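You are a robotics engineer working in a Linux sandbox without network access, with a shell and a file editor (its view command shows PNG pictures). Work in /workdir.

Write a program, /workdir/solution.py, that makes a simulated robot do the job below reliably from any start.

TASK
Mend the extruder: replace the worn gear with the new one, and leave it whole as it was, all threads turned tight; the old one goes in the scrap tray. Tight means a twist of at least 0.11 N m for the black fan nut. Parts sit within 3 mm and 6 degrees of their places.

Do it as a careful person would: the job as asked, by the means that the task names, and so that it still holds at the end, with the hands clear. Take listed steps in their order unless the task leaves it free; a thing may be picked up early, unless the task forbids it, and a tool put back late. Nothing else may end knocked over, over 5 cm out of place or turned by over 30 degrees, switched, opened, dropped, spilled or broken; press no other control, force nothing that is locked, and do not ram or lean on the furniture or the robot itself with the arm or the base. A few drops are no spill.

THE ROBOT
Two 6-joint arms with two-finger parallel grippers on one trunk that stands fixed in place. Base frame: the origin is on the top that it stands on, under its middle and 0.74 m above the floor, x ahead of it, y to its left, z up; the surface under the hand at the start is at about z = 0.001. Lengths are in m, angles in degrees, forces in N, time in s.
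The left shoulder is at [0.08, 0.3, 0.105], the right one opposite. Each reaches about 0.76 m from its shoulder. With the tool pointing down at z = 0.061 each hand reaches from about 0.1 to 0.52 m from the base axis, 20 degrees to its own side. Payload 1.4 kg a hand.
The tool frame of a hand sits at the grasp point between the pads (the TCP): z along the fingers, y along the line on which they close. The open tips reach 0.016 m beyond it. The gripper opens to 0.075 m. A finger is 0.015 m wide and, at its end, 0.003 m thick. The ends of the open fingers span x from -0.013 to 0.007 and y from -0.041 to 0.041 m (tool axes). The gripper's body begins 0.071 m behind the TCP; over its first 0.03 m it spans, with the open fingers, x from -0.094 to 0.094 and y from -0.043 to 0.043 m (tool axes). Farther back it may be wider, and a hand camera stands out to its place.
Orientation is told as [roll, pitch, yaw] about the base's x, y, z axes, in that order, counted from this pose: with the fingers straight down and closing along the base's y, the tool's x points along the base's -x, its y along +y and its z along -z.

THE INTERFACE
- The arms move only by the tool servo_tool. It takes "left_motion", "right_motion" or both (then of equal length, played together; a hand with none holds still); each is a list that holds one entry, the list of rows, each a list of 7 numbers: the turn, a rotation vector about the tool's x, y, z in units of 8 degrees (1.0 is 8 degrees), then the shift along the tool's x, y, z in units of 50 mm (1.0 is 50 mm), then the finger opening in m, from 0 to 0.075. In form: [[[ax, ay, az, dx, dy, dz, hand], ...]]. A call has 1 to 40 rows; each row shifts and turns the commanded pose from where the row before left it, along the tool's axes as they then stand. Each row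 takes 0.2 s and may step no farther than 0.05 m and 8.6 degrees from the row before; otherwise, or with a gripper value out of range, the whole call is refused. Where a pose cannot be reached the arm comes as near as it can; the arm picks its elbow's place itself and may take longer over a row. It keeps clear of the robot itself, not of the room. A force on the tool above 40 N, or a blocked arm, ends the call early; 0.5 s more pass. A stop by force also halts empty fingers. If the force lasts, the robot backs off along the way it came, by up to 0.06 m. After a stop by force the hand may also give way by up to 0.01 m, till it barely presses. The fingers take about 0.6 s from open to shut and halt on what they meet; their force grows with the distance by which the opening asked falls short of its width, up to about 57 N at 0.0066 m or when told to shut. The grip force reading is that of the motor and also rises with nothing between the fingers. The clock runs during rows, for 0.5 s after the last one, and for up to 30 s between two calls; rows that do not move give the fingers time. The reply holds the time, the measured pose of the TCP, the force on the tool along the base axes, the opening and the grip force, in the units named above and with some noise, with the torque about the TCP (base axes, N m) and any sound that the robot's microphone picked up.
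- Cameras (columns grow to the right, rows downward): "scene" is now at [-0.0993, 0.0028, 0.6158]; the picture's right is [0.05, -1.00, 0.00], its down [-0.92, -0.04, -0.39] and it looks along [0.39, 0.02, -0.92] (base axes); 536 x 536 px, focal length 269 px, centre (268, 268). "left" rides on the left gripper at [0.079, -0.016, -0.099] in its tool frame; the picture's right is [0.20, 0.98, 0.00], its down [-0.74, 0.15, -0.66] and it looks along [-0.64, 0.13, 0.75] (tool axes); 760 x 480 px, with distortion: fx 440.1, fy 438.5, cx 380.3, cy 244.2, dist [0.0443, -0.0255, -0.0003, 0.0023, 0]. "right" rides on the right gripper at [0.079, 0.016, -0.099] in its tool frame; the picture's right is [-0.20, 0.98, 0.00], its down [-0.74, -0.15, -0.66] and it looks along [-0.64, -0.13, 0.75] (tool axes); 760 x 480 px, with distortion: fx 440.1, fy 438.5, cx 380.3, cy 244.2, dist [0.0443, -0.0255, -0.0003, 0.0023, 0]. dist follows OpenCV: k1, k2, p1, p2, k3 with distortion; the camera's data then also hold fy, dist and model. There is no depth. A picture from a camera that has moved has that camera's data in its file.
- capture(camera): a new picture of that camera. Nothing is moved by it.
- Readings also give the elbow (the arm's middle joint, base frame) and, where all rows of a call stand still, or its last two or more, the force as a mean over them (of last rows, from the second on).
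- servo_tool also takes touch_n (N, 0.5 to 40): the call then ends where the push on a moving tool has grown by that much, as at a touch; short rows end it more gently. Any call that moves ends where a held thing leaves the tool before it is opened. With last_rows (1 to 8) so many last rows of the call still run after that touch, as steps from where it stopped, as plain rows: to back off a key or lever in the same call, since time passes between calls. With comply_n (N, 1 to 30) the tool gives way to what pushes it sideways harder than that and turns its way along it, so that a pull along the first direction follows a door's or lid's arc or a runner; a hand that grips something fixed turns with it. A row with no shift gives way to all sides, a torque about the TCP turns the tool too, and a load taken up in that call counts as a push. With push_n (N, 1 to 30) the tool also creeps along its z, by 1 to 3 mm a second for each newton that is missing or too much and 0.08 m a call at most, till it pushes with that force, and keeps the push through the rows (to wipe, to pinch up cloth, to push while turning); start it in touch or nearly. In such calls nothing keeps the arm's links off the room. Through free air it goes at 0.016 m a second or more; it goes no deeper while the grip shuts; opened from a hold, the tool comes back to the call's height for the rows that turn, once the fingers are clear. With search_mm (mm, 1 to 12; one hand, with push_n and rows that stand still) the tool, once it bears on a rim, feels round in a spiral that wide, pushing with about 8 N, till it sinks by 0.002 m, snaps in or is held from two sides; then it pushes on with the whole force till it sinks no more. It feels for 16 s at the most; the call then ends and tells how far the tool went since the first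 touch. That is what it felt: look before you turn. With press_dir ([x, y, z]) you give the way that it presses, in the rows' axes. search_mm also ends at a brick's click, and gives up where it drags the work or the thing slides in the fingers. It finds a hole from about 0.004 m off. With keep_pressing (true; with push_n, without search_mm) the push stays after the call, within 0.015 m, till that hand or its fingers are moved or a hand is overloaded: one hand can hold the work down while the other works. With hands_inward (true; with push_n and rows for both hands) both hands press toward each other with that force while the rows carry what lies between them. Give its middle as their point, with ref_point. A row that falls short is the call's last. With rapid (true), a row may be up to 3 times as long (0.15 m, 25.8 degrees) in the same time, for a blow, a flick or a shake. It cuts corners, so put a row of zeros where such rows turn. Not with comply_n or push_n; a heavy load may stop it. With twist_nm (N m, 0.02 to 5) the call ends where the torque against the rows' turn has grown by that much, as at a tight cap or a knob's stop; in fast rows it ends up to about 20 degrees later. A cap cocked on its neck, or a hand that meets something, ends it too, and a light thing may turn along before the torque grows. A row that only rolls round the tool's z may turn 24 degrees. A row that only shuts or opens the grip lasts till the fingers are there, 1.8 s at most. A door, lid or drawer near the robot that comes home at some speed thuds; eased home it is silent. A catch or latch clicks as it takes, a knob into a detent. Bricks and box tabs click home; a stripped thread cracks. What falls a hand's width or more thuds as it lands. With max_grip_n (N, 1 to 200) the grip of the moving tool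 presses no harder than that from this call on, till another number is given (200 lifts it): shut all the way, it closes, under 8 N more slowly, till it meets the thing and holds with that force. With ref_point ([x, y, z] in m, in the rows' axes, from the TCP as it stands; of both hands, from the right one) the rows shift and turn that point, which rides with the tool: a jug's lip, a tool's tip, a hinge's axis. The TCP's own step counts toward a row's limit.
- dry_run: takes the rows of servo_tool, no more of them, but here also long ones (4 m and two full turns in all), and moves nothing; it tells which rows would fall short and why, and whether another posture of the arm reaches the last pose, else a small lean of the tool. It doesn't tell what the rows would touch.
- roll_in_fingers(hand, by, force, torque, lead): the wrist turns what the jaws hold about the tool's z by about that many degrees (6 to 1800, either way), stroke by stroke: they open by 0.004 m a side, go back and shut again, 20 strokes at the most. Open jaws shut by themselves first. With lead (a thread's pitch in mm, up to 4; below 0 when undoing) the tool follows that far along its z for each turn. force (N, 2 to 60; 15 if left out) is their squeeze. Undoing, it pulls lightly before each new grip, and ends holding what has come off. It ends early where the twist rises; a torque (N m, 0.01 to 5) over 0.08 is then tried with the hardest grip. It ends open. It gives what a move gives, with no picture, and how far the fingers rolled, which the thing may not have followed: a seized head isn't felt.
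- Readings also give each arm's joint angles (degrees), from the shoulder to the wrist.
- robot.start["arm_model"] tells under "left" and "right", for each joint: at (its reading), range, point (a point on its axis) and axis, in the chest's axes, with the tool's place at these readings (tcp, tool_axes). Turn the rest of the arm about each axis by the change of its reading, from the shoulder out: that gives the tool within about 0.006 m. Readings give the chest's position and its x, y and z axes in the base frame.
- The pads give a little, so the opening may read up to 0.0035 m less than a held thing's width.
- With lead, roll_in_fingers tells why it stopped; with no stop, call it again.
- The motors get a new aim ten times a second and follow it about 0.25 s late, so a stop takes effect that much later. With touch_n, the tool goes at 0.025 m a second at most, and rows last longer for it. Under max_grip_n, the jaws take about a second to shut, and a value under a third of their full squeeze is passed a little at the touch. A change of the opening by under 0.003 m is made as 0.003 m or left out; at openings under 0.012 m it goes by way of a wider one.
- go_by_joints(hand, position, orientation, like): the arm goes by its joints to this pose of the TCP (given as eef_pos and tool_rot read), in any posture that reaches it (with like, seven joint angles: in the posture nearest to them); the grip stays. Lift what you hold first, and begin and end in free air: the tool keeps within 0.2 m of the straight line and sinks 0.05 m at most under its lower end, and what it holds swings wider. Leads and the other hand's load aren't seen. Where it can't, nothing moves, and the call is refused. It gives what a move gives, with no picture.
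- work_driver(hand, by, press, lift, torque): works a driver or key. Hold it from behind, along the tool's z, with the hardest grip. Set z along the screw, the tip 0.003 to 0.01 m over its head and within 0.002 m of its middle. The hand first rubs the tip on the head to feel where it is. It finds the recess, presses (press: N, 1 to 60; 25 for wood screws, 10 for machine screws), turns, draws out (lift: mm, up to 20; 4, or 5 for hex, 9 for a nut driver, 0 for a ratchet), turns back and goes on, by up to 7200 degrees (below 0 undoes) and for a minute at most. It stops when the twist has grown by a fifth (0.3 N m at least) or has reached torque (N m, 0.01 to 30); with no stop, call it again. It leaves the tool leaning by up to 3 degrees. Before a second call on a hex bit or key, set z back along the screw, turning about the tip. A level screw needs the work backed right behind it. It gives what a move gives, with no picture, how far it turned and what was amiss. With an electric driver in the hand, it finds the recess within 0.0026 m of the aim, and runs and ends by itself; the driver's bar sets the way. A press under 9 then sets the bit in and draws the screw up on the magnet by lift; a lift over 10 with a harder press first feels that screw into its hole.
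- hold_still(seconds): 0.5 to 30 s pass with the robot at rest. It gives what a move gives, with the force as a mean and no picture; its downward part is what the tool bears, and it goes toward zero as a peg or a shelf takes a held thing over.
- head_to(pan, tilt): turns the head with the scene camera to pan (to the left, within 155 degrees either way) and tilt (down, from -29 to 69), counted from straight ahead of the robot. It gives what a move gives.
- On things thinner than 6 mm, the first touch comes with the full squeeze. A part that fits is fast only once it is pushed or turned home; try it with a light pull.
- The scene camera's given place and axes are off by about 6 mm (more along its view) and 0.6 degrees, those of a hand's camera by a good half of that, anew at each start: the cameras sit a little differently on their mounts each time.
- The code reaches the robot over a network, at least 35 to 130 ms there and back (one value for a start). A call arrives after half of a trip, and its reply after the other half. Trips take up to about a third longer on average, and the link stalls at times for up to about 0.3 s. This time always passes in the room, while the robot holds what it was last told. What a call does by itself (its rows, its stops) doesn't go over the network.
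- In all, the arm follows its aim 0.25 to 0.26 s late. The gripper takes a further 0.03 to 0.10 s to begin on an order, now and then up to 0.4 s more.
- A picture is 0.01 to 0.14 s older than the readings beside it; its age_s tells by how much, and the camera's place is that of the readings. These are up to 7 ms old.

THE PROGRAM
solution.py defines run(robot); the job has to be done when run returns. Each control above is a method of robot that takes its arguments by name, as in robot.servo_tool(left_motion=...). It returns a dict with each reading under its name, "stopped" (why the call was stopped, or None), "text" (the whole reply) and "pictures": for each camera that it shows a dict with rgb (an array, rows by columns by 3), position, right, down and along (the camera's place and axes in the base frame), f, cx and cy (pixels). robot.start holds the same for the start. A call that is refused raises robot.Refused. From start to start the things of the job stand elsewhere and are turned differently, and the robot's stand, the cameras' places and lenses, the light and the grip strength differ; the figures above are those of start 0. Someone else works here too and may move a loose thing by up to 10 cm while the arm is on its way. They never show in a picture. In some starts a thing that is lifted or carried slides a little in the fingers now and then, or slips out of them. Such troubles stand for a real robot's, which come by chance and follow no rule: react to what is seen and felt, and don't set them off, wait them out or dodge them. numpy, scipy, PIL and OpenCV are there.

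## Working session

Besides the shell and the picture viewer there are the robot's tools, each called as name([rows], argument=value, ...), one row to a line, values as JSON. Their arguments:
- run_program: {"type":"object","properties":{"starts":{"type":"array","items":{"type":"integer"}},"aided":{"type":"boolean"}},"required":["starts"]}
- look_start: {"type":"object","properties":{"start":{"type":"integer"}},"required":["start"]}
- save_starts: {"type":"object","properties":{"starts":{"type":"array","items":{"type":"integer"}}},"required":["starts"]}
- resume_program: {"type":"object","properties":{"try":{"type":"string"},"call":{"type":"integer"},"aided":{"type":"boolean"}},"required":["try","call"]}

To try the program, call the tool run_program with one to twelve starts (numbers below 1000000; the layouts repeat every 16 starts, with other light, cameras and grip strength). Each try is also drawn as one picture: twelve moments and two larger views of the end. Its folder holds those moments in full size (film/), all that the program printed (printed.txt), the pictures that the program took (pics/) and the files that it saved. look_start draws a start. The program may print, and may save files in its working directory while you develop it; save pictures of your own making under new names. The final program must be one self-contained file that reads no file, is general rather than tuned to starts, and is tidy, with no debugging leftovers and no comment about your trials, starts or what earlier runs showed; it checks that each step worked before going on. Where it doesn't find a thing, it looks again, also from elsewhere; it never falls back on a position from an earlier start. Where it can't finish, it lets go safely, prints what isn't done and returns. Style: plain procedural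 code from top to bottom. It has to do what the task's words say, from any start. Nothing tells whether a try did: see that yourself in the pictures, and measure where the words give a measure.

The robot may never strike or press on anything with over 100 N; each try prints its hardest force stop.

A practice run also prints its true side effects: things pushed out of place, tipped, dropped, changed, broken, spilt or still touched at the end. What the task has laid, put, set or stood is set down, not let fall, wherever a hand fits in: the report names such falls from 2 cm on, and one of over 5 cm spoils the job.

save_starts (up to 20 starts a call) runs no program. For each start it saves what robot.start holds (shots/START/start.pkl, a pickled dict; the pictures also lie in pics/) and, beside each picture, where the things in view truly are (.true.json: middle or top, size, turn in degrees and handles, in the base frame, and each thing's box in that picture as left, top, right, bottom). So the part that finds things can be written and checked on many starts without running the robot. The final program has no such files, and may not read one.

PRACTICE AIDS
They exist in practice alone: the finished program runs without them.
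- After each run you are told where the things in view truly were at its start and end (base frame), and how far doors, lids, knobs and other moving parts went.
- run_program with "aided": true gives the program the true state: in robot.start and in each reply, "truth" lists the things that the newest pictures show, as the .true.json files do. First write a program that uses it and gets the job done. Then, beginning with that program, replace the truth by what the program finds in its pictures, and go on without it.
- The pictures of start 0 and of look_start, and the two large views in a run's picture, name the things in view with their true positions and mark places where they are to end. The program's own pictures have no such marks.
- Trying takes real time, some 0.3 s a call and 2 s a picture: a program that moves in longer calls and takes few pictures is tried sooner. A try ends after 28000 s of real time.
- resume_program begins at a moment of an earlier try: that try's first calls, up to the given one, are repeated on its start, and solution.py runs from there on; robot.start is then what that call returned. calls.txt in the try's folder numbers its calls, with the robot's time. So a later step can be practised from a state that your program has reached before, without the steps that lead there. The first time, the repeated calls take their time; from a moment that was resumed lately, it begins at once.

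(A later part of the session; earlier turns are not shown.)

View /workdir/pics/m.png

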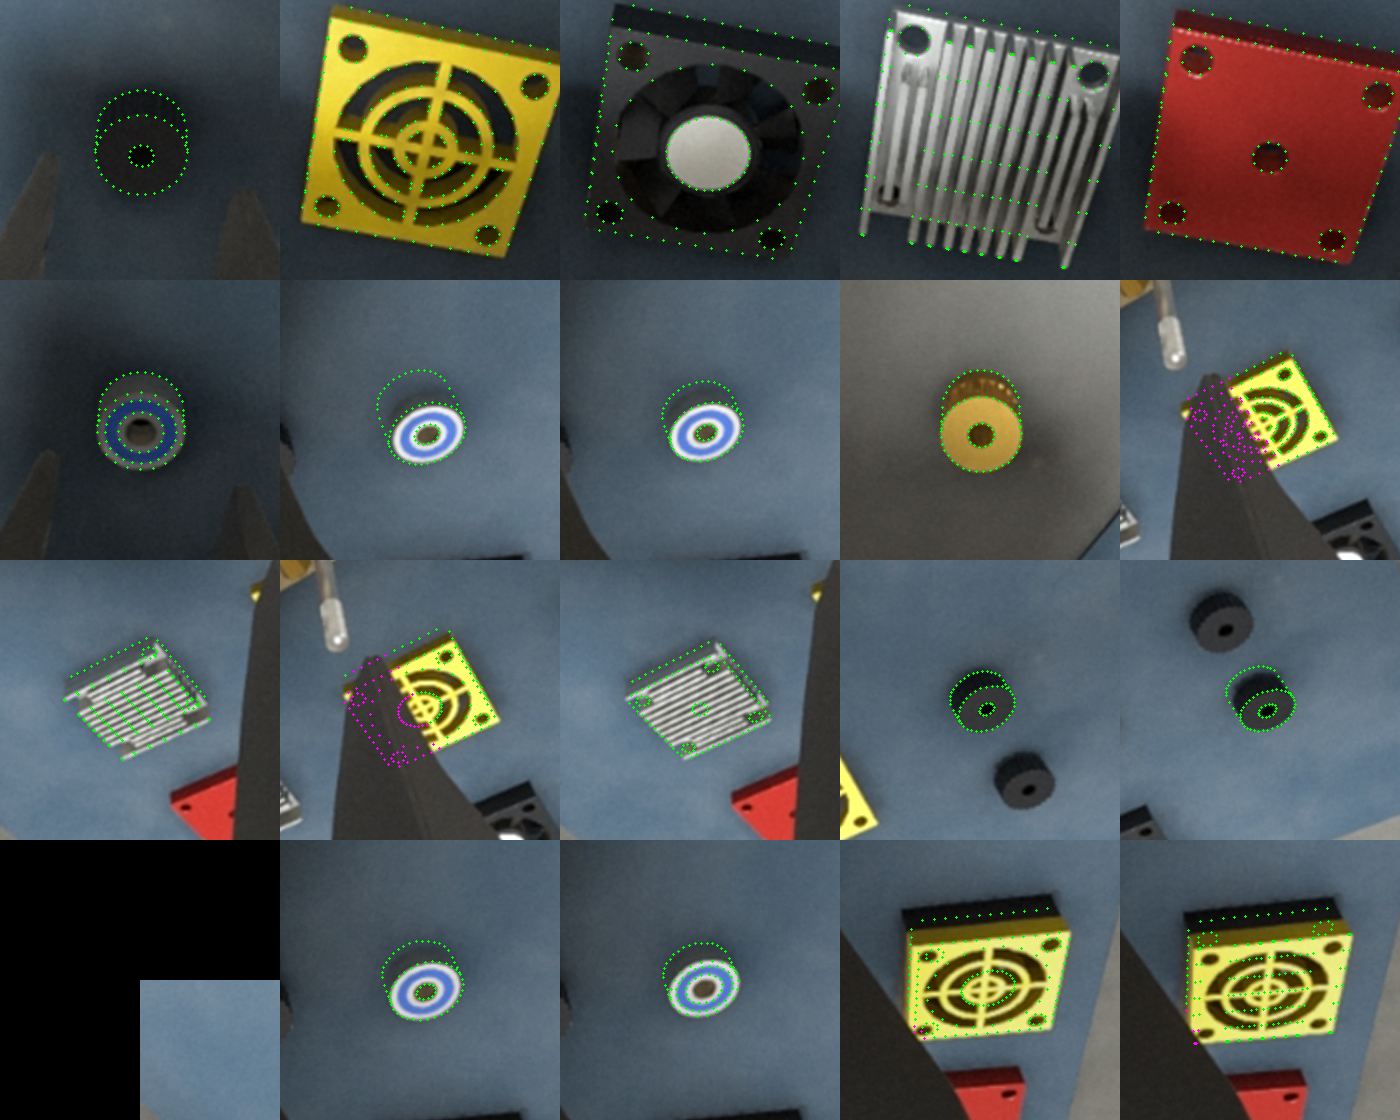

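```bash
cd /workdir; ls; ls dev runs; wc -l dev/*.py; cat dev/p1.py
```

```text
dev
pics
runs
shots
solution.py
start0
dev:
ba1.py
ba7.pkl
build.py
core.py
dbg.py
e1.py
e2.py
e3.py
e4.py
e5.py
e6.py
e7.py
e8.py
fing.pkl
fing.py
fing2.py
fing3.py
fing4.py
kfit.py
kfit2.py
kin.py
lay.py
lib0.py
mont.py
off.py
p1.py
p2.py
p3.py
t1.py
t2.py
t3.py
t4.py
t5.py
t6.py
t7.py
vis0.py

runs:
002_start0
003_start0
004_start7
005_start7
006_start7
007_start7
008_start3
009_start6
    72 dev/ba1.py
     8 dev/build.py
   511 dev/core.py
    43 dev/dbg.py
    35 dev/e1.py
    43 dev/e2.py
    19 dev/e3.py
    25 dev/e4.py
    39 dev/e5.py
    42 dev/e6.py
    52 dev/e7.py
    38 dev/e8.py
    21 dev/fing.py
    60 dev/fing2.py
    58 dev/fing3.py
    55 dev/fing4.py
    30 dev/kfit.py
    29 dev/kfit2.py
    30 dev/kin.py
    15 dev/lay.py
    54 dev/lib0.py
    19 dev/mont.py
    21 dev/off.py
   240 dev/p1.py
   216 dev/p2.py
   133 dev/p3.py
    21 dev/t1.py
    14 dev/t2.py
    47 dev/t3.py
    29 dev/t4.py
    16 dev/t5.py
    20 dev/t6.py
    20 dev/t7.py
    74 dev/vis0.py
  2149 total
"""Mend the extruder: strip it, scrap the worn gear, fit the new one and build it up again.

One arm does the work, a part at a time. It first measures its own errors against the extruder, and
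looks again before every grasp and after every release. Lengths are in metres, and poses are 4 x 4
matrices. A "read" pose is what the motors report, every other pose is a true one.
"""
from types import SimpleNamespace

import cv2
import numpy as np
from scipy import fft
from scipy.optimize import least_squares
from scipy.spatial.transform import Rotation

MM = 0.001
DEG = np.pi / 180
UP = np.array([0.0, 0.0, 1.0])
OPEN = 0.075

# The extruder in its own frame, whose origin lies under the motor shaft at table level.
STUDS = np.array([[0.016, -0.016], [-0.016, 0.016]])
STUD_TOP = 0.125
SHAFT_TOP = 0.082
BOARD = (0.040, 0.060, 0.0108)
PITCH = 0.7 * MM
TIGHT = 0.2

# The table with or without a mat on it, and the scrap tray's half length, half width and rim.
FLOOR = 0.001
TRAY = (0.054, 0.042, 0.023)
TRAY_FLOOR = 0.006

# The fingers in the tool frame with the jaws shut: outer front edge and inner back edge.
TIP = 0.016
FINGER_FRONT = np.array([[5.6, 2.8, 15.2], [5.6, 7.5, -11], [5.7, 25.2, -53]]) * MM
FINGER_BACK = np.array([[-6.1, 0, 15.2], [-10.1, 0, 11], [-20, 0, -1], [-55.3, 2.7, -39]]) * MM

# Colour steps across an edge (inside minus outside); ANY takes every kind of step.
ANY, LIGHT, YELLOW, WOOD, RED, BLUE, STEEL = np.array(
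    [[0, 0, 0], [0.4, 0.4, 0.4], [0.5, 0.5, -1], [0.8, 0.2, -0.7], [1, -0.6, -0.4], [-1, -0.2, 1.2], [-0.5, 0, 1]])

job = SimpleNamespace()


class Mishap(Exception):
    """A step went wrong, but may be tried again."""


class Trouble(Exception):
    """The job cannot be finished."""


# ---------------------------------------------------------------- poses

def pose(p=(0, 0, 0), rotvec=(0, 0, 0)):
    T = np.eye(4)
    T[:3, :3] = cv2.Rodrigues(np.array(rotvec, float))[0]
    T[:3, 3] = p
    return T


def inv(T):
    return np.linalg.inv(T)


def apply(T, points):
    return np.asarray(points) @ T[:3, :3].T + T[:3, 3]


def turn_of(T):
    return Rotation.from_matrix(T[:3, :3]).as_rotvec()


def shifted(T, d):
    return pose(d) @ T


def turned(T, rotvec, about):
    return pose(about, rotvec) @ pose(-np.asarray(about)) @ T


def between(A, B, s):
    T = pose(rotvec=turn_of(B @ inv(A)) * s) @ A
    T[:3, 3] = A[:3, 3] + s * (B[:3, 3] - A[:3, 3])
    return T


def upright(p, yaw):
    return pose(p, UP * yaw * DEG)


def yaw_of(T):
    return np.arctan2(T[1, 0] - T[0, 1], T[0, 0] + T[1, 1]) / DEG


def tilt_of(T):
    return np.arccos(np.clip(T[2, 2], -1, 1)) / DEG


def wrapped(angle, period=360):
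    return (angle + period / 2) % period - period / 2


def hand_pose(tip, yaw, lean=0.0):
    """Fingertips at tip, the camera looking along yaw, the fingers leaning forward from plumb."""
    return upright(tip, yaw) @ pose(rotvec=(0, np.pi - lean * DEG, 0)) @ pose((0, 0, -TIP))


def tip_of(T):
    return apply(T, (0, 0, TIP))


def facing(T):
    """The yaw of a hand's pose."""
    return np.arctan2(-T[0, 1], T[1, 1]) / DEG


# ---------------------------------------------------------------- arms

def make_arm(side):
    model = job.robot.start["arm_model"][side]
    used = [0, 1, 3, 4, 5, 6]
    chest = np.array(job.robot.start["chest position"])
    arm = SimpleNamespace(side=side, zero=np.array(model["at"])[used] * DEG, home=np.eye(4))
    arm.range = np.array(model["range"])[used] * DEG
    arm.points = np.array(model["point"])[used] + chest
    arm.axes = np.array(model["axis"])[used]
    arm.axes /= np.linalg.norm(arm.axes, axis=1, keepdims=True)
    arm.home[:3, :3] = Rotation.from_matrix(np.array(model["tool_axes"]).T).as_matrix()
    arm.home[:3, 3] = np.array(model["tcp"]) + chest
    arm.errors = np.zeros(16)
    arm.sightings = []
    arm.rest = None
    arm.opening = OPEN
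    return arm


def reading(arm, name):
    return np.array(job.reply[f"{arm.side}_{name}"])


def width(arm):
    return float(reading(arm, "grip_width"))


def read_pose(arm):
    rot = Rotation.from_euler("xyz", reading(arm, "tool_rot"), degrees=True).as_rotvec()
    return pose(reading(arm, "eef_pos"), rot) @ pose(rotvec=(0, np.pi, 0))


def forward(arm, q):
    """The tool's pose at joint angles q, and its Jacobian."""
    T = np.eye(4)
    axes, points = [], []
    for axis, point, angle in zip(arm.axes, arm.points, q - arm.zero):
        axes.append(T[:3, :3] @ axis)
        points.append(apply(T, point))
        step = pose(rotvec=axis * angle)
        step[:3, 3] = point - step[:3, :3] @ point
        T = T @ step
    T = T @ arm.home
    return T, np.c_[np.cross(axes, T[:3, 3] - points), axes].T


def bearing_of(arm, point):
    """The direction in which the arm reaches out to a point."""
    return np.arctan2(point[1] - arm.points[0, 1], point[0] - arm.points[0, 0]) / DEG


def joints(arm, target):
    """Joint angles for a pose as the motors read it; None where the arm is too short."""
    heading = bearing_of(arm, apply(target, (-0.043, 0, -0.167)))
    roll = wrapped(facing(target) - heading)
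    q = np.array([heading * arm.axes[0, 2], 12, 86, 70, 90, roll * arm.axes[5, 2]]) * DEG
    for _ in range(16):
        T, jacobian = forward(arm, q)
        miss = np.r_[target[:3, 3] - T[:3, 3], turn_of(target @ inv(T))]
        if np.abs(miss).max() < 1e-6:
            return q
        step = np.linalg.solve(jacobian.T @ jacobian + 1e-6 * np.eye(6), jacobian.T @ miss)
        q = q + step * min(1, 0.4 / np.abs(step).max())
    return None


def joint_errors(q, errors):
    sag = errors[6:9] * (np.sin(np.cumsum(q[1:4])) - (0.2, 1, 0))
    return errors[:6] + np.r_[0, sag, 0, 0]


def modelled(arm, q, errors):
    """Where the tool truly is, given joint offsets, sag and the offsets of base and tool."""
    T = pose(errors[9:12]) @ forward(arm, q + joint_errors(q, errors))[0] @ pose(errors[12:15])
    return turned(T, UP * errors[15], T[:3, 3])


def true_of(arm, read):
    q = joints(arm, read)
    if q is None:
        return read
    T = modelled(arm, q, arm.errors)
    if arm.rest is not None:
        place, fix = arm.rest
        T = between(T, fix @ T, np.exp(-np.sum((T[:3, 3] - place) ** 2) / 0.08 ** 2))
    return T


def read_of(arm, target):
    read = target
    for _ in range(4):
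        read = read @ inv(true_of(arm, read)) @ target
    return read


def where(arm):
    return true_of(arm, read_pose(arm))


def slack(arm, target):
    """Degrees left to the nearest joint limit at a true pose; negative when out of reach."""
    q = joints(arm, shifted(target, -arm.errors[9:12]))
    if q is None:
        return -90.0
    q = q - joint_errors(q, arm.errors)
    return min((q - arm.range[:, 0]).min(), (arm.range[:, 1] - q).min(), q[2] - 25 * DEG) / DEG


def learn(arm, read, true):
    """Refit the arm's errors to all sightings; what is left of the newest holds near it."""
    arm.sightings.append((joints(arm, read), true))
    spread = np.r_[[2 * DEG] * 6, [1 * DEG] * 3, 8 * MM, 8 * MM, 4 * MM, [1.5 * MM] * 3, 1 * DEG]

    def misses(x):
        out = [x]
        for q, seen in arm.sightings[:5] + arm.sightings[5:][-10:]:
            T = modelled(arm, q, x * spread)
            out += [(tip_of(T) - tip_of(seen)) / (0.4 * MM), turn_of(T @ inv(seen)) / (0.2 * DEG)]
        return np.concatenate(out)

    arm.errors = least_squares(misses, arm.errors / spread, max_nfev=4).x * spread
    arm.rest = true[:3, 3], true @ inv(modelled(arm, arm.sightings[-1][0], arm.errors))
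```

```bash
cd /workdir; cat dev/p2.py; cat dev/p3.py
```

```text
# ---------------------------------------------------------------- pictures

def prepare(picture):
    view = SimpleNamespace(rgb=picture["rgb"], pose=np.eye(4))
    axes = np.column_stack([picture["right"], picture["down"], picture["along"]])
    view.pose[:3, :3] = Rotation.from_matrix(axes).as_matrix()
    view.pose[:3, 3] = picture["position"]
    view.focal = np.array([picture["f"], picture.get("fy", picture["f"])])
    view.centre = np.array([picture["cx"], picture["cy"]]) - 0.5
    view.dist = np.array(picture.get("dist", np.zeros(5)), float)
    view.smooth = cv2.GaussianBlur(view.rgb.astype(np.float32), (0, 0), 0.8)
    view.slopes = [cv2.Sobel(view.smooth, -1, 1 - k, k, ksize=1) / 2 for k in (0, 1)]
    view.free = np.zeros(view.rgb.shape[:2], np.uint8)
    view.free[6:-4, 4:-4] = 1
    return view


def capture(camera):
    return prepare(job.robot.capture(camera=camera)["pictures"][camera])


def pixels(view, points):
    points = apply(inv(view.pose), points)
    depth = np.maximum(points[..., 2], 0.01)
    x, y = np.clip(points[..., 0] / depth, -1.5, 1.5), np.clip(points[..., 1] / depth, -1.5, 1.5)
    k1, k2, p1, p2, k3 = view.dist
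    r2 = x * x + y * y
    gain = 1 + r2 * (k1 + r2 * (k2 + r2 * k3))
    bent = [x * gain + 2 * p1 * x * y + p2 * (r2 + 2 * x * x),
            y * gain + 2 * p2 * x * y + p1 * (r2 + 2 * y * y)]
    return np.stack(bent, -1) * view.focal + view.centre


def mask_out(view, points, margin=3):
    hull = cv2.convexHull(pixels(view, points).round().astype(np.int32))
    cv2.fillConvexPoly(view.free, hull, 0)
    cv2.polylines(view.free, [hull], True, 0, 2 * margin + 1)


def unmasked(view, uv):
    height, width = view.free.shape
    at = np.clip(uv.round(), 0, (width - 1, height - 1)).astype(int)
    return view.free[at[..., 1], at[..., 0]] > 0


def colours(view, points):
    return cv2.remap(view.smooth, pixels(view, points).astype(np.float32), None, cv2.INTER_LINEAR)


def look(arm):
    """A picture of the hand's camera, with its true pose and the fingers masked out."""
    view = capture(arm.side)
    view.read = view.pose @ inv(arm.told_mount)
    view.tool = true_of(arm, view.read)
    view.pose = view.tool @ arm.mount
    front = np.r_[FINGER_FRONT, FINGER_FRONT * (1, 0, 1)]
    for piece in (np.r_[front[[0, 1, 3, 4]], FINGER_BACK[:3]], np.r_[front[[1, 2, 4, 5]], FINGER_BACK[2:]]):
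        for sign in (1, -1):
            mask_out(view, apply(view.tool, (piece + (0, width(arm) / 2, 0)) * (1, sign, 1)))
    view.free[380:] = 0
    return view


def from_above(view, centre, reach, step):
    """The picture as seen from straight above the level of centre; x runs down the rows."""
    span = np.arange(-reach, reach, step)
    places = np.stack(np.meshgrid(span, span, [0.0], indexing="ij"), -1)[:, :, 0] + centre
    return cv2.GaussianBlur(colours(view, places), (0, 0), 0.8), unmasked(view, pixels(view, places)), places


# ---------------------------------------------------------------- edge models
# An edge model has a row for each point: place, direction (the inside lies to its left, seen from
# above) and colour step. A solid is (x, y, foot, top, radius) or (x, y, foot, top, half x, half y).

def line(a, b, n, colour=ANY):
    a, b = np.array(a, float), np.array(b, float)
    share = (np.arange(n) + 0.5) / n
    return np.c_[a + np.outer(share, b - a), np.tile(np.r_[(b - a) / np.linalg.norm(b - a), colour], (n, 1))]


def arc(centre, radius, n, colour=ANY, start=0, end=360):
    t = (start + (end - start) * (np.arange(n) + 0.5) / n) * DEG
    out = np.c_[np.cos(t), np.sin(t), 0 * t]
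    return np.c_[centre + radius * out, np.sign(end - start) * np.cross(UP, out), np.tile(colour, (n, 1))]


def box(hx, hy, z, n, colour=ANY, inset=1.5 * MM):
    corners = np.array([[-hx, -hy, z], [hx, -hy, z], [hx, hy, z], [-hx, hy, z]])
    sides = []
    for a, b in zip(corners, np.roll(corners, -1, 0)):
        cut = inset * (b - a) / np.linalg.norm(b - a)
        sides.append(line(a + cut, b - cut, n, colour))
    return np.vstack(sides)


def flanks(centre, radius, foot, top, eye, n, colour=ANY):
    """The two outlines of an upright cylinder as seen from eye."""
    to = eye[:2] - centre
    way, half = np.arctan2(to[1], to[0]), np.arccos(min(radius / np.linalg.norm(to), 1))
    right, left = (centre + radius * np.array([np.cos(t), np.sin(t)]) for t in (way + half, way - half))
    return np.r_[line([*right, foot], [*right, top], n, colour), line([*left, top], [*left, foot], n, colour)]


def moved(T, edges):
    return np.c_[apply(T, edges[:, :3]), edges[:, 3:6] @ T[:3, :3].T, edges[:, 6:]]


def hidden(points, eye, solids, skin=0.3 * MM):
    """Which points the solids hide from eye."""
    ray = eye - points + 1e-9
    out = np.zeros(len(points), bool)
    for x, y, foot, top, *size in solids:
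        rel = points - (x, y, (foot + top) / 2)
        half = np.array([size[0], size[-1], (top - foot) / 2]) - skin
        ends = np.sort([(-half - rel) / ray, (half - rel) / ray], axis=0)
        enter, leave = ends[0].max(1), ends[1].min(1)
        if len(size) == 1:
            a, b = (ray[:, :2] ** 2).sum(1), (rel[:, :2] * ray[:, :2]).sum(1)
            root = np.sqrt(np.maximum(b * b - a * ((rel[:, :2] ** 2).sum(1) - half[0] ** 2), 0))
            enter, leave = np.maximum(enter, (-b - root) / a), np.minimum(leave, (-b + root) / a)
        out |= leave > np.maximum(enter, 0)
    return out


def outline(view, edges):
    """The pixels of an edge model, and their inward normals."""
    uv = pixels(view, edges[:, :3])
    along = pixels(view, edges[:, :3] + 0.1 * MM * edges[:, 3:6]) - uv
    along /= np.linalg.norm(along, axis=1, keepdims=True) + 1e-12
    return uv, np.c_[along[:, 1], -along[:, 0]]


def contrast(view, uv, normals, steps):
    """How strongly each edge point's colour step shows at its row of trial pixels."""
    grid = uv.astype(np.float32)
    rise = sum(cv2.remap(view.slopes[k], grid, None, cv2.INTER_LINEAR) * normals[:, None, k:k + 1] for k in (0, 1))
    strength = np.where(steps.any(1)[:, None], (rise * steps[:, None]).sum(2), 0.6 * np.linalg.norm(rise, axis=2))
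    return np.maximum(strength, 0) * unmasked(view, uv)


def nearest_edges(view, uv, normals, steps, reach):
    """The distance along its normal from each point to the best edge near it, and that edge's strength."""
    s = np.arange(-reach - 0.5, reach + 0.6, 0.5)
    r = contrast(view, uv[:, None] + s[:, None] * normals[:, None], normals, steps)
    peak = (r[:, 1:-1] >= r[:, :-2]) & (r[:, 1:-1] > r[:, 2:]) & (r[:, :-2] * r[:, 2:] > 0)
    merit = peak * np.sqrt(r[:, 1:-1]) * np.exp(-(s[1:-1] / reach) ** 2)
    i, k = np.arange(len(r)), merit.argmax(1) + 1
    a, b, c = r[i, k - 1], r[i, k], r[i, k + 1]
    return s[k] + 0.25 * (a - c) / np.minimum(a - 2 * b + c, -1e-6), b * (merit.max(1) > 0)


def fit(view, edges, pivot, spread, sweep=0, reaches=(5, 4, 3, 2, 2)):
    """Move an edge model onto the picture's edges; returns that move and the share of edges found.

    spread is the doubt in the model's six freedoms (mm and degrees, along and about the axes of
    pivot), and sweep the pixels by which it may be off as a whole.
    """
    spread = np.array(spread) * np.repeat([MM, DEG], 3)

    def move(x):
        return pivot @ pose(x[:3] * spread[:3], x[3:] * spread[3:]) @ inv(pivot)

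    def slopes(x, uv):
        return np.stack([pixels(view, apply(move(x + 0.01 * e), edges[:, :3])) - uv for e in np.eye(6)], 2) / 0.01

    x = np.zeros(6)
    if len(edges) < 6:
        return np.eye(4), 0.0
    if sweep:
        uv, normals = outline(view, edges)
        span = np.arange(-sweep, sweep + 0.1, 1.5)
        offsets = np.stack(np.meshgrid(span, span), -1).reshape(-1, 2)
        few = slice(None, None, len(edges) // 200 + 1)
        merit = np.sqrt(contrast(view, uv[few, None] + offsets, normals[few], edges[few, 6:])).sum(0)
        J = slopes(x, uv).mean(0)
        x = J.T @ np.linalg.solve(J @ J.T + 0.1 * np.eye(2), offsets[merit.argmax()])
    for reach in reaches:
        uv, normals = outline(view, moved(move(x), edges))
        off, strength = nearest_edges(view, uv, normals, edges[:, 6:], reach)
        J = np.einsum("nk,nkj->nj", normals, slopes(x, uv))
        dx = np.zeros(6)
        for _ in range(4):
            weight = np.clip(strength / 4, 0, 1) / (1 + ((off - J @ dx) / (reach / 4)) ** 2) / (reach / 3) ** 2
            dx = np.linalg.solve(J.T @ (J * weight[:, None]) + np.eye(6), J.T @ (weight * off) - x)
        x = x + dx
    found = (np.abs(off - J @ dx) < 0.8) & (strength > 1.2)
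    return move(x), found.sum() / max(unmasked(view, uv).sum(), 0.4 * len(edges))


def matches(view, edges, centre, reach, yaws, step, count):
    """The best places and yaws for a flat edge model, standing at the level of centre."""
    top = edges[0, 2] * UP
    picture, valid, places = from_above(view, centre + top, reach, step)
    rise = np.gradient(picture, axis=0) + 1j * np.gradient(picture, axis=1)
    size = fft.next_fast_len(len(picture) + int(np.abs(edges[:, :2]).max() * 1.5 / step))
    fields = []
    for colour in np.unique(edges[:, 6:], axis=0):
        field, order = (rise @ colour, 1) if colour.any() else ((rise * rise).mean(2), 2)
        field = (valid * field / (np.abs(field) + 1.5 ** order)).astype(np.complex64)
        fields.append((edges[(edges[:, 6:] == colour).all(1)], order, fft.fft2(field, (size, size))))
    scores = []
    for yaw in yaws:
        total = 0
        for chosen, order, spectrum in fields:
            chosen = moved(upright((0, 0, 0), yaw), chosen)
            stamp = np.zeros((size, size), np.complex64)
            np.add.at(stamp, tuple((chosen[:, :2] / step).round().astype(int).T), (1j * chosen[:, 3] - chosen[:, 4]) ** order)
            total = total + spectrum * np.conj(fft.fft2(stamp))
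        scores.append(fft.ifft2(total).real[:len(picture), :len(picture)] / len(edges))
    score, turn = np.max(scores, 0), np.argmax(scores, 0)
    best = []
    for _ in range(count):
        row, column = np.unravel_index(score.argmax(), score.shape)
        best.append((upright(places[row, column] - top, yaws[turn[row, column]]), score[row, column]))
        cv2.circle(score, (int(column), int(row)), int(max(0.6 * np.abs(edges[:, :2]).max() / step, 3)), -1, -1)
    return best
# ---------------------------------------------------------------- the parts
# A part's own frame has its origin in the middle of its foot.

def holes(z, radius, colour, corners=((1, 1), (-1, -1), (1, -1), (-1, 1))):
    return np.vstack([arc((0.016 * x, 0.016 * y, z), radius, 8, -colour) for x, y in corners])


def guard_face(z):
    quarter = [arc(UP * z, r * MM, n, YELLOW, a, b) for r, n, a, b in
               ((3.8, 2, 65, 25), (5.95, 3, 22, 68), (10.25, 5, 78, 12), (12.45, 6, 10, 80), (16.7, 7, 82, 8))]
    for near, far in ((7 * MM, 9 * MM), (13.3 * MM, 15.5 * MM)):
        quarter += [line((near, -1.1 * MM, z), (far, -1.1 * MM, z), 2, YELLOW),
                    line((far, 1.1 * MM, z), (near, 1.1 * MM, z), 2, YELLOW)]
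    quarters = [moved(upright((0, 0, 0), 90 * k), np.vstack(quarter)) for k in range(4)]
    return np.vstack(quarters + [holes(z, 2.3 * MM, YELLOW), box(0.0205, 0.0205, z, 10, YELLOW)])


def fan_face(z):
    return np.vstack([box(0.0205, 0.0205, z, 12), holes(z, 2.5 * MM, ANY), arc(UP * z, 17.4 * MM, 20),
                      arc(UP * z, 7.57 * MM, 32, LIGHT)])


def sink_face(z):
    fins = []
    for y in np.array([-19.95, -10.38, -6.92, -3.46, 0, 3.46, 6.92, 10.38, 19.95]) * MM:
        fins += [line((-0.018, y - 0.76 * MM, z), (0.018, y - 0.76 * MM, z), 5, LIGHT),
                 line((0.018, y + 0.76 * MM, z), (-0.018, y + 0.76 * MM, z), 5, LIGHT),
                 line((0.0205, y - 0.3 * MM, z), (0.0205, y + 0.3 * MM, z), 3, LIGHT),
                 line((-0.0205, y + 0.3 * MM, z), (-0.0205, y - 0.3 * MM, z), 3, LIGHT)]
    return np.vstack(fins)


def cover_face(z):
    return np.vstack([box(0.021, 0.021, z, 14, RED), holes(z, 2.55 * MM, ANY), arc(UP * z, 3.17 * MM, 10)])


def bearing_face(z):
    return np.vstack([arc(UP * z, 7.96 * MM, 20), arc(UP * z, 6.55 * MM, 24, BLUE), arc(UP * z, 4.2 * MM, 16, -BLUE)])


def gear_face(z):
    return np.vstack([arc(UP * z, 8.65 * MM, 36), arc(UP * z, 2.8 * MM, 14, -LIGHT)])


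def nut_face(z):
    return np.vstack([arc(UP * z, 8.3 * MM, 32), arc(UP * z, 2.2 * MM, 12, -LIGHT)])


def make_part(name, face, half, height, seat, bite):
    """bite is how far under the part's top the fingertips take hold."""
    part = SimpleNamespace(name=name, half=half * MM, height=height * MM, bite=bite * MM, seat=pose(seat))
    part.kind = face.__name__.replace("_face", "")
    part.face = face(part.height)
    part.round = part.half < 0.015
    part.period = 180 if part.kind == "sink" else 90
    part.place, part.pose = "seat", job.extruder @ part.seat
    return part


def solid_of(part, at=(0, 0, 0)):
    return (at[0], at[1], at[2], at[2] + part.height, *[part.half] * (1 if part.round else 2))


def corners_of(part, P):
    ring = arc((0, 0, 0), part.half, 12) if part.round else box(part.half, part.half, 0, 4, inset=-0.3 * part.half)
    ring = np.clip(ring[:, :3], -part.half, part.half)
    return apply(P, np.r_[ring, ring + UP * part.height])


def part_edges(part, P, view):
    """The edges that a part at pose P shows to a camera."""
    eye = apply(inv(P), view.pose[:3, 3])
    if part.round:
        foot, colour = (3 * MM, -LIGHT) if part.kind == "nut" else (0, ANY)
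        way = np.arctan2(eye[1], eye[0]) / DEG
        sides = np.r_[arc(UP * foot, part.half, 16, colour, way - 80, way + 80),
                      flanks(np.zeros(2), part.half, foot, part.height, eye, 4, colour)]
    else:
        sides = box(part.half, part.half, 0, 12)
        if part.kind == "sink":
            sides = np.r_[sides, holes(3 * MM, 2.7 * MM, ANY)]
            sides = sides[(sides[:, 2] == 0) | (sides[:, 0] * eye[0] > 0)]
        sides = sides[(sides[:, 2] > 0) | ~hidden(sides[:, :3], eye, [solid_of(part)])]
    return moved(P, np.r_[part.face, sides])


def looks_like(part, P, view):
    """Whether the top of a thing at P has the part's colour."""
    radius = {"guard": 19, "cover": 12, "fan": 4, "sink": 10, "bearing": 5.4, "gear": 5.7, "nut": 5.3}[part.kind]
    rings = [arc(UP * part.height, r, 24)[:, :3] for r in (radius * MM, 1.2 * part.half + 0.003)]
    (red, green, blue), around = np.median(colours(view, apply(P, rings)), axis=1) + 3
    bright = (red + green + blue) / around.sum()
    return {"guard": green > 1.15 * blue, "cover": red > 1.3 * green, "fan": bright > 1, "sink": bright > 1,
            "bearing": blue > 1.15 * red, "gear": red > 1.15 * blue or bright > 1.6,
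            "nut": bright < 1.25 and red < 1.45 * blue}[part.kind]


# ---------------------------------------------------------------- the extruder

def seated():
    return [part for part in job.parts if part.place == "seat"]


def extruder_solids(without=None):
    solids = [(0, 0, 0.010, 0.024, 0.0255, 0.0255), (0, 0, 0.024, 0.055, 0.021, 0.021), (0, 0, 0.055, SHAFT_TOP, 0.0025),
              (0.0005, -0.0145, 0.055, 0.068, 0.005), (-0.0025, 0.0165, 0.055, 0.067, 0.0075, 0.004),
              (0, 0.025, 0.057, 0.065, 0.004, 0.005)]
    for stud in STUDS:
        solids += [(*stud, 0.055, 0.078, 0.0045), (*stud, 0.078, STUD_TOP - MM, 0.002)]
    return solids + [solid_of(part, part.seat[:3, 3]) for part in seated() if part is not without]


def in_view(view, edges, without=None):
    """The edges that the extruder does not hide."""
    home = inv(job.extruder)
    return edges[~hidden(apply(home, edges[:, :3]), apply(home, view.pose[:3, 3]), extruder_solids(without))]


def board_edges():
    return box(*BOARD, 16, WOOD, 6 * MM)


def extruder_edges(view, without=None):
    eye = apply(inv(job.extruder), view.pose[:3, 3])
    edges = [board_edges(), box(0.0211, 0.0211, 0.055, 14, RED)]
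    edges += [arc((0, y, 0.0113), 4.25 * MM, 10, STEEL) for y in (0.048, -0.048)]
    for stud in STUDS:
        edges += [arc((*stud, 0.078), 4.5 * MM, 14), flanks(stud, 1.8 * MM, 0.082, 0.111, eye, 8),
                  flanks(stud, 2.03 * MM, 0.115, 0.122, eye, 6)]
    edges = [moved(job.extruder, np.vstack(edges))]
    edges += [part_edges(part, job.extruder @ part.seat, view) for part in seated()
              if part is not without and part.kind != "nut"]
    return in_view(view, np.vstack(edges))
```

```bash
cd /workdir; cat dev/dbg.py; cat dev/off.py
```

```text
# ---- development helpers
import pickle, base64, os, time
np.set_printoptions(precision=2, suppress=True, linewidth=200)
DBG = SimpleNamespace(n=0, calls=0, truth=[], pics=0)
def note(*a):
    print(f"[{DBG.calls} {job.reply.get('time_s'):.0f}]", *[(round(float(x), 3) if isinstance(x, (float, np.floating)) else x) for x in a], flush=True)
def overlay(view, edges, z=2, colour=(0, 255, 0)):
    im = cv2.resize(view.rgb, None, fx=z, fy=z, interpolation=cv2.INTER_CUBIC)
    uv = pixels(view, edges[:, :3])
    for u, ok in zip(uv * z + (z - 1) / 2, unmasked(view, uv)):
        cv2.circle(im, (int(round(u[0])), int(round(u[1]))), 1, colour if ok else (255, 0, 255), -1)
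    return im
def draw(view, edges, tag=''):
    DBG.n += 1
    im = overlay(view, edges)
    if view.rgb.shape[1] > 700 and tag not in ('far',): im = im[:640, 440:1080]
    cv2.imwrite(f"fit_{DBG.calls:04d}_{DBG.n:03d}_{tag}.jpg", im[:, :, ::-1])
def rel(T):
    return (T[:3, 3] - job.extruder[:3, 3]) / MM
def state(arm, tag=''):
    T = where(arm); r = job.reply
    note(tag, 'tip', (tip_of(T) - job.extruder[:3, 3]) / MM, 'yaw %.1f' % facing(T), 'F', reading(arm, 'ft_force'), 'Mz', reading(arm, 'moment')[2], 'g', r[arm.side + '_grip_width'], r[arm.side + '_finger_force'], (r['stopped'] or '')[:90])
class Counting:
    def __init__(s, robot): s.r = robot; s.start = robot.start; s.Refused = robot.Refused
    def __getattr__(s, k):
        f = getattr(s.r, k)
        def g(**kw):
            DBG.calls += 1
            r = f(**kw)
            if r.get('truth') is not None and k == 'capture': DBG.truth = r['truth']
            if k != 'capture':
                extra = [l for l in r['text'].split('\n') if l.strip() and not l.startswith(('left_', 'right_', 'chest', 'head', 'time_s', 'left joints', 'right joints')) and 'changed by as much' not in l]
                if extra: note('   >>', ' | '.join(extra)[:300])
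            return r
        return g
def truth(part):
    for t in DBG.truth:
        if 'centre' in t and part.name.split()[-1] in t['name'].split()[-1:] and (part.kind != 'gear' or part.name == t['name']):
            note('     truth', t['name'], (np.array(t['centre']) - UP * part.height / 2 - job.extruder[:3, 3]) / MM, t['yaw'], t['tilt'])
def checkpoint():
    d = {k: v for k, v in vars(job).items() if k not in ('robot',)}
    d['reply'] = {k: v for k, v in job.reply.items() if k != 'pictures'}
    pickle.dump(d, open(f"state_{DBG.calls}.pkl", "wb")); note('checkpoint', DBG.calls)
# offline helpers: from off import *
import sys, json, pickle, glob, os
for _k in range(1, 8):
    if os.path.exists(f'/workdir/dev/p{_k}.py'): exec(compile(open(f'/workdir/dev/p{_k}.py').read(), f'p{_k}.py', 'exec'))
exec(open('/workdir/dev/dbg.py').read())
def state_of(run, call):
    vars(job).update(pickle.load(open(f'/workdir/runs/{run}/state_{call}.pkl', 'rb'))); return job.arm
def raw(run, n, cam='left'):
    f = f'/workdir/runs/{run}/pics/{n:03d}_{cam}'
    p = json.load(open(f + '.json')); p['rgb'] = cv2.imread(f + '.png')[:, :, ::-1].copy(); return p
def load(run, n, arm, opening=0.05):
    job.robot = SimpleNamespace(capture=lambda camera: {'pictures': {camera: raw(run, n, camera)}})
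    job.reply[arm.side + '_grip_width'] = opening
    return look(arm)
def sheet(ims, cols, name='m'):
    while len(ims) % cols: ims.append(ims[0] * 0)
    cv2.imwrite(f'/workdir/pics/{name}.png', np.vstack([np.hstack(ims[i:i + cols]) for i in range(0, len(ims), cols)])[:, :, ::-1])
def zoom(view, edges, half=70, z=3):
    im = overlay(view, edges, z); c = (pixels(view, edges[:, :3].mean(0)) * z).astype(int); h = half * z
    im = cv2.copyMakeBorder(im, h, h, h, h, cv2.BORDER_CONSTANT); c = np.clip(c, 0, (im.shape[1] - 2 * h, im.shape[0] - 2 * h))
    return im[c[1]:c[1] + 2 * h, c[0]:c[0] + 2 * h].copy()
```

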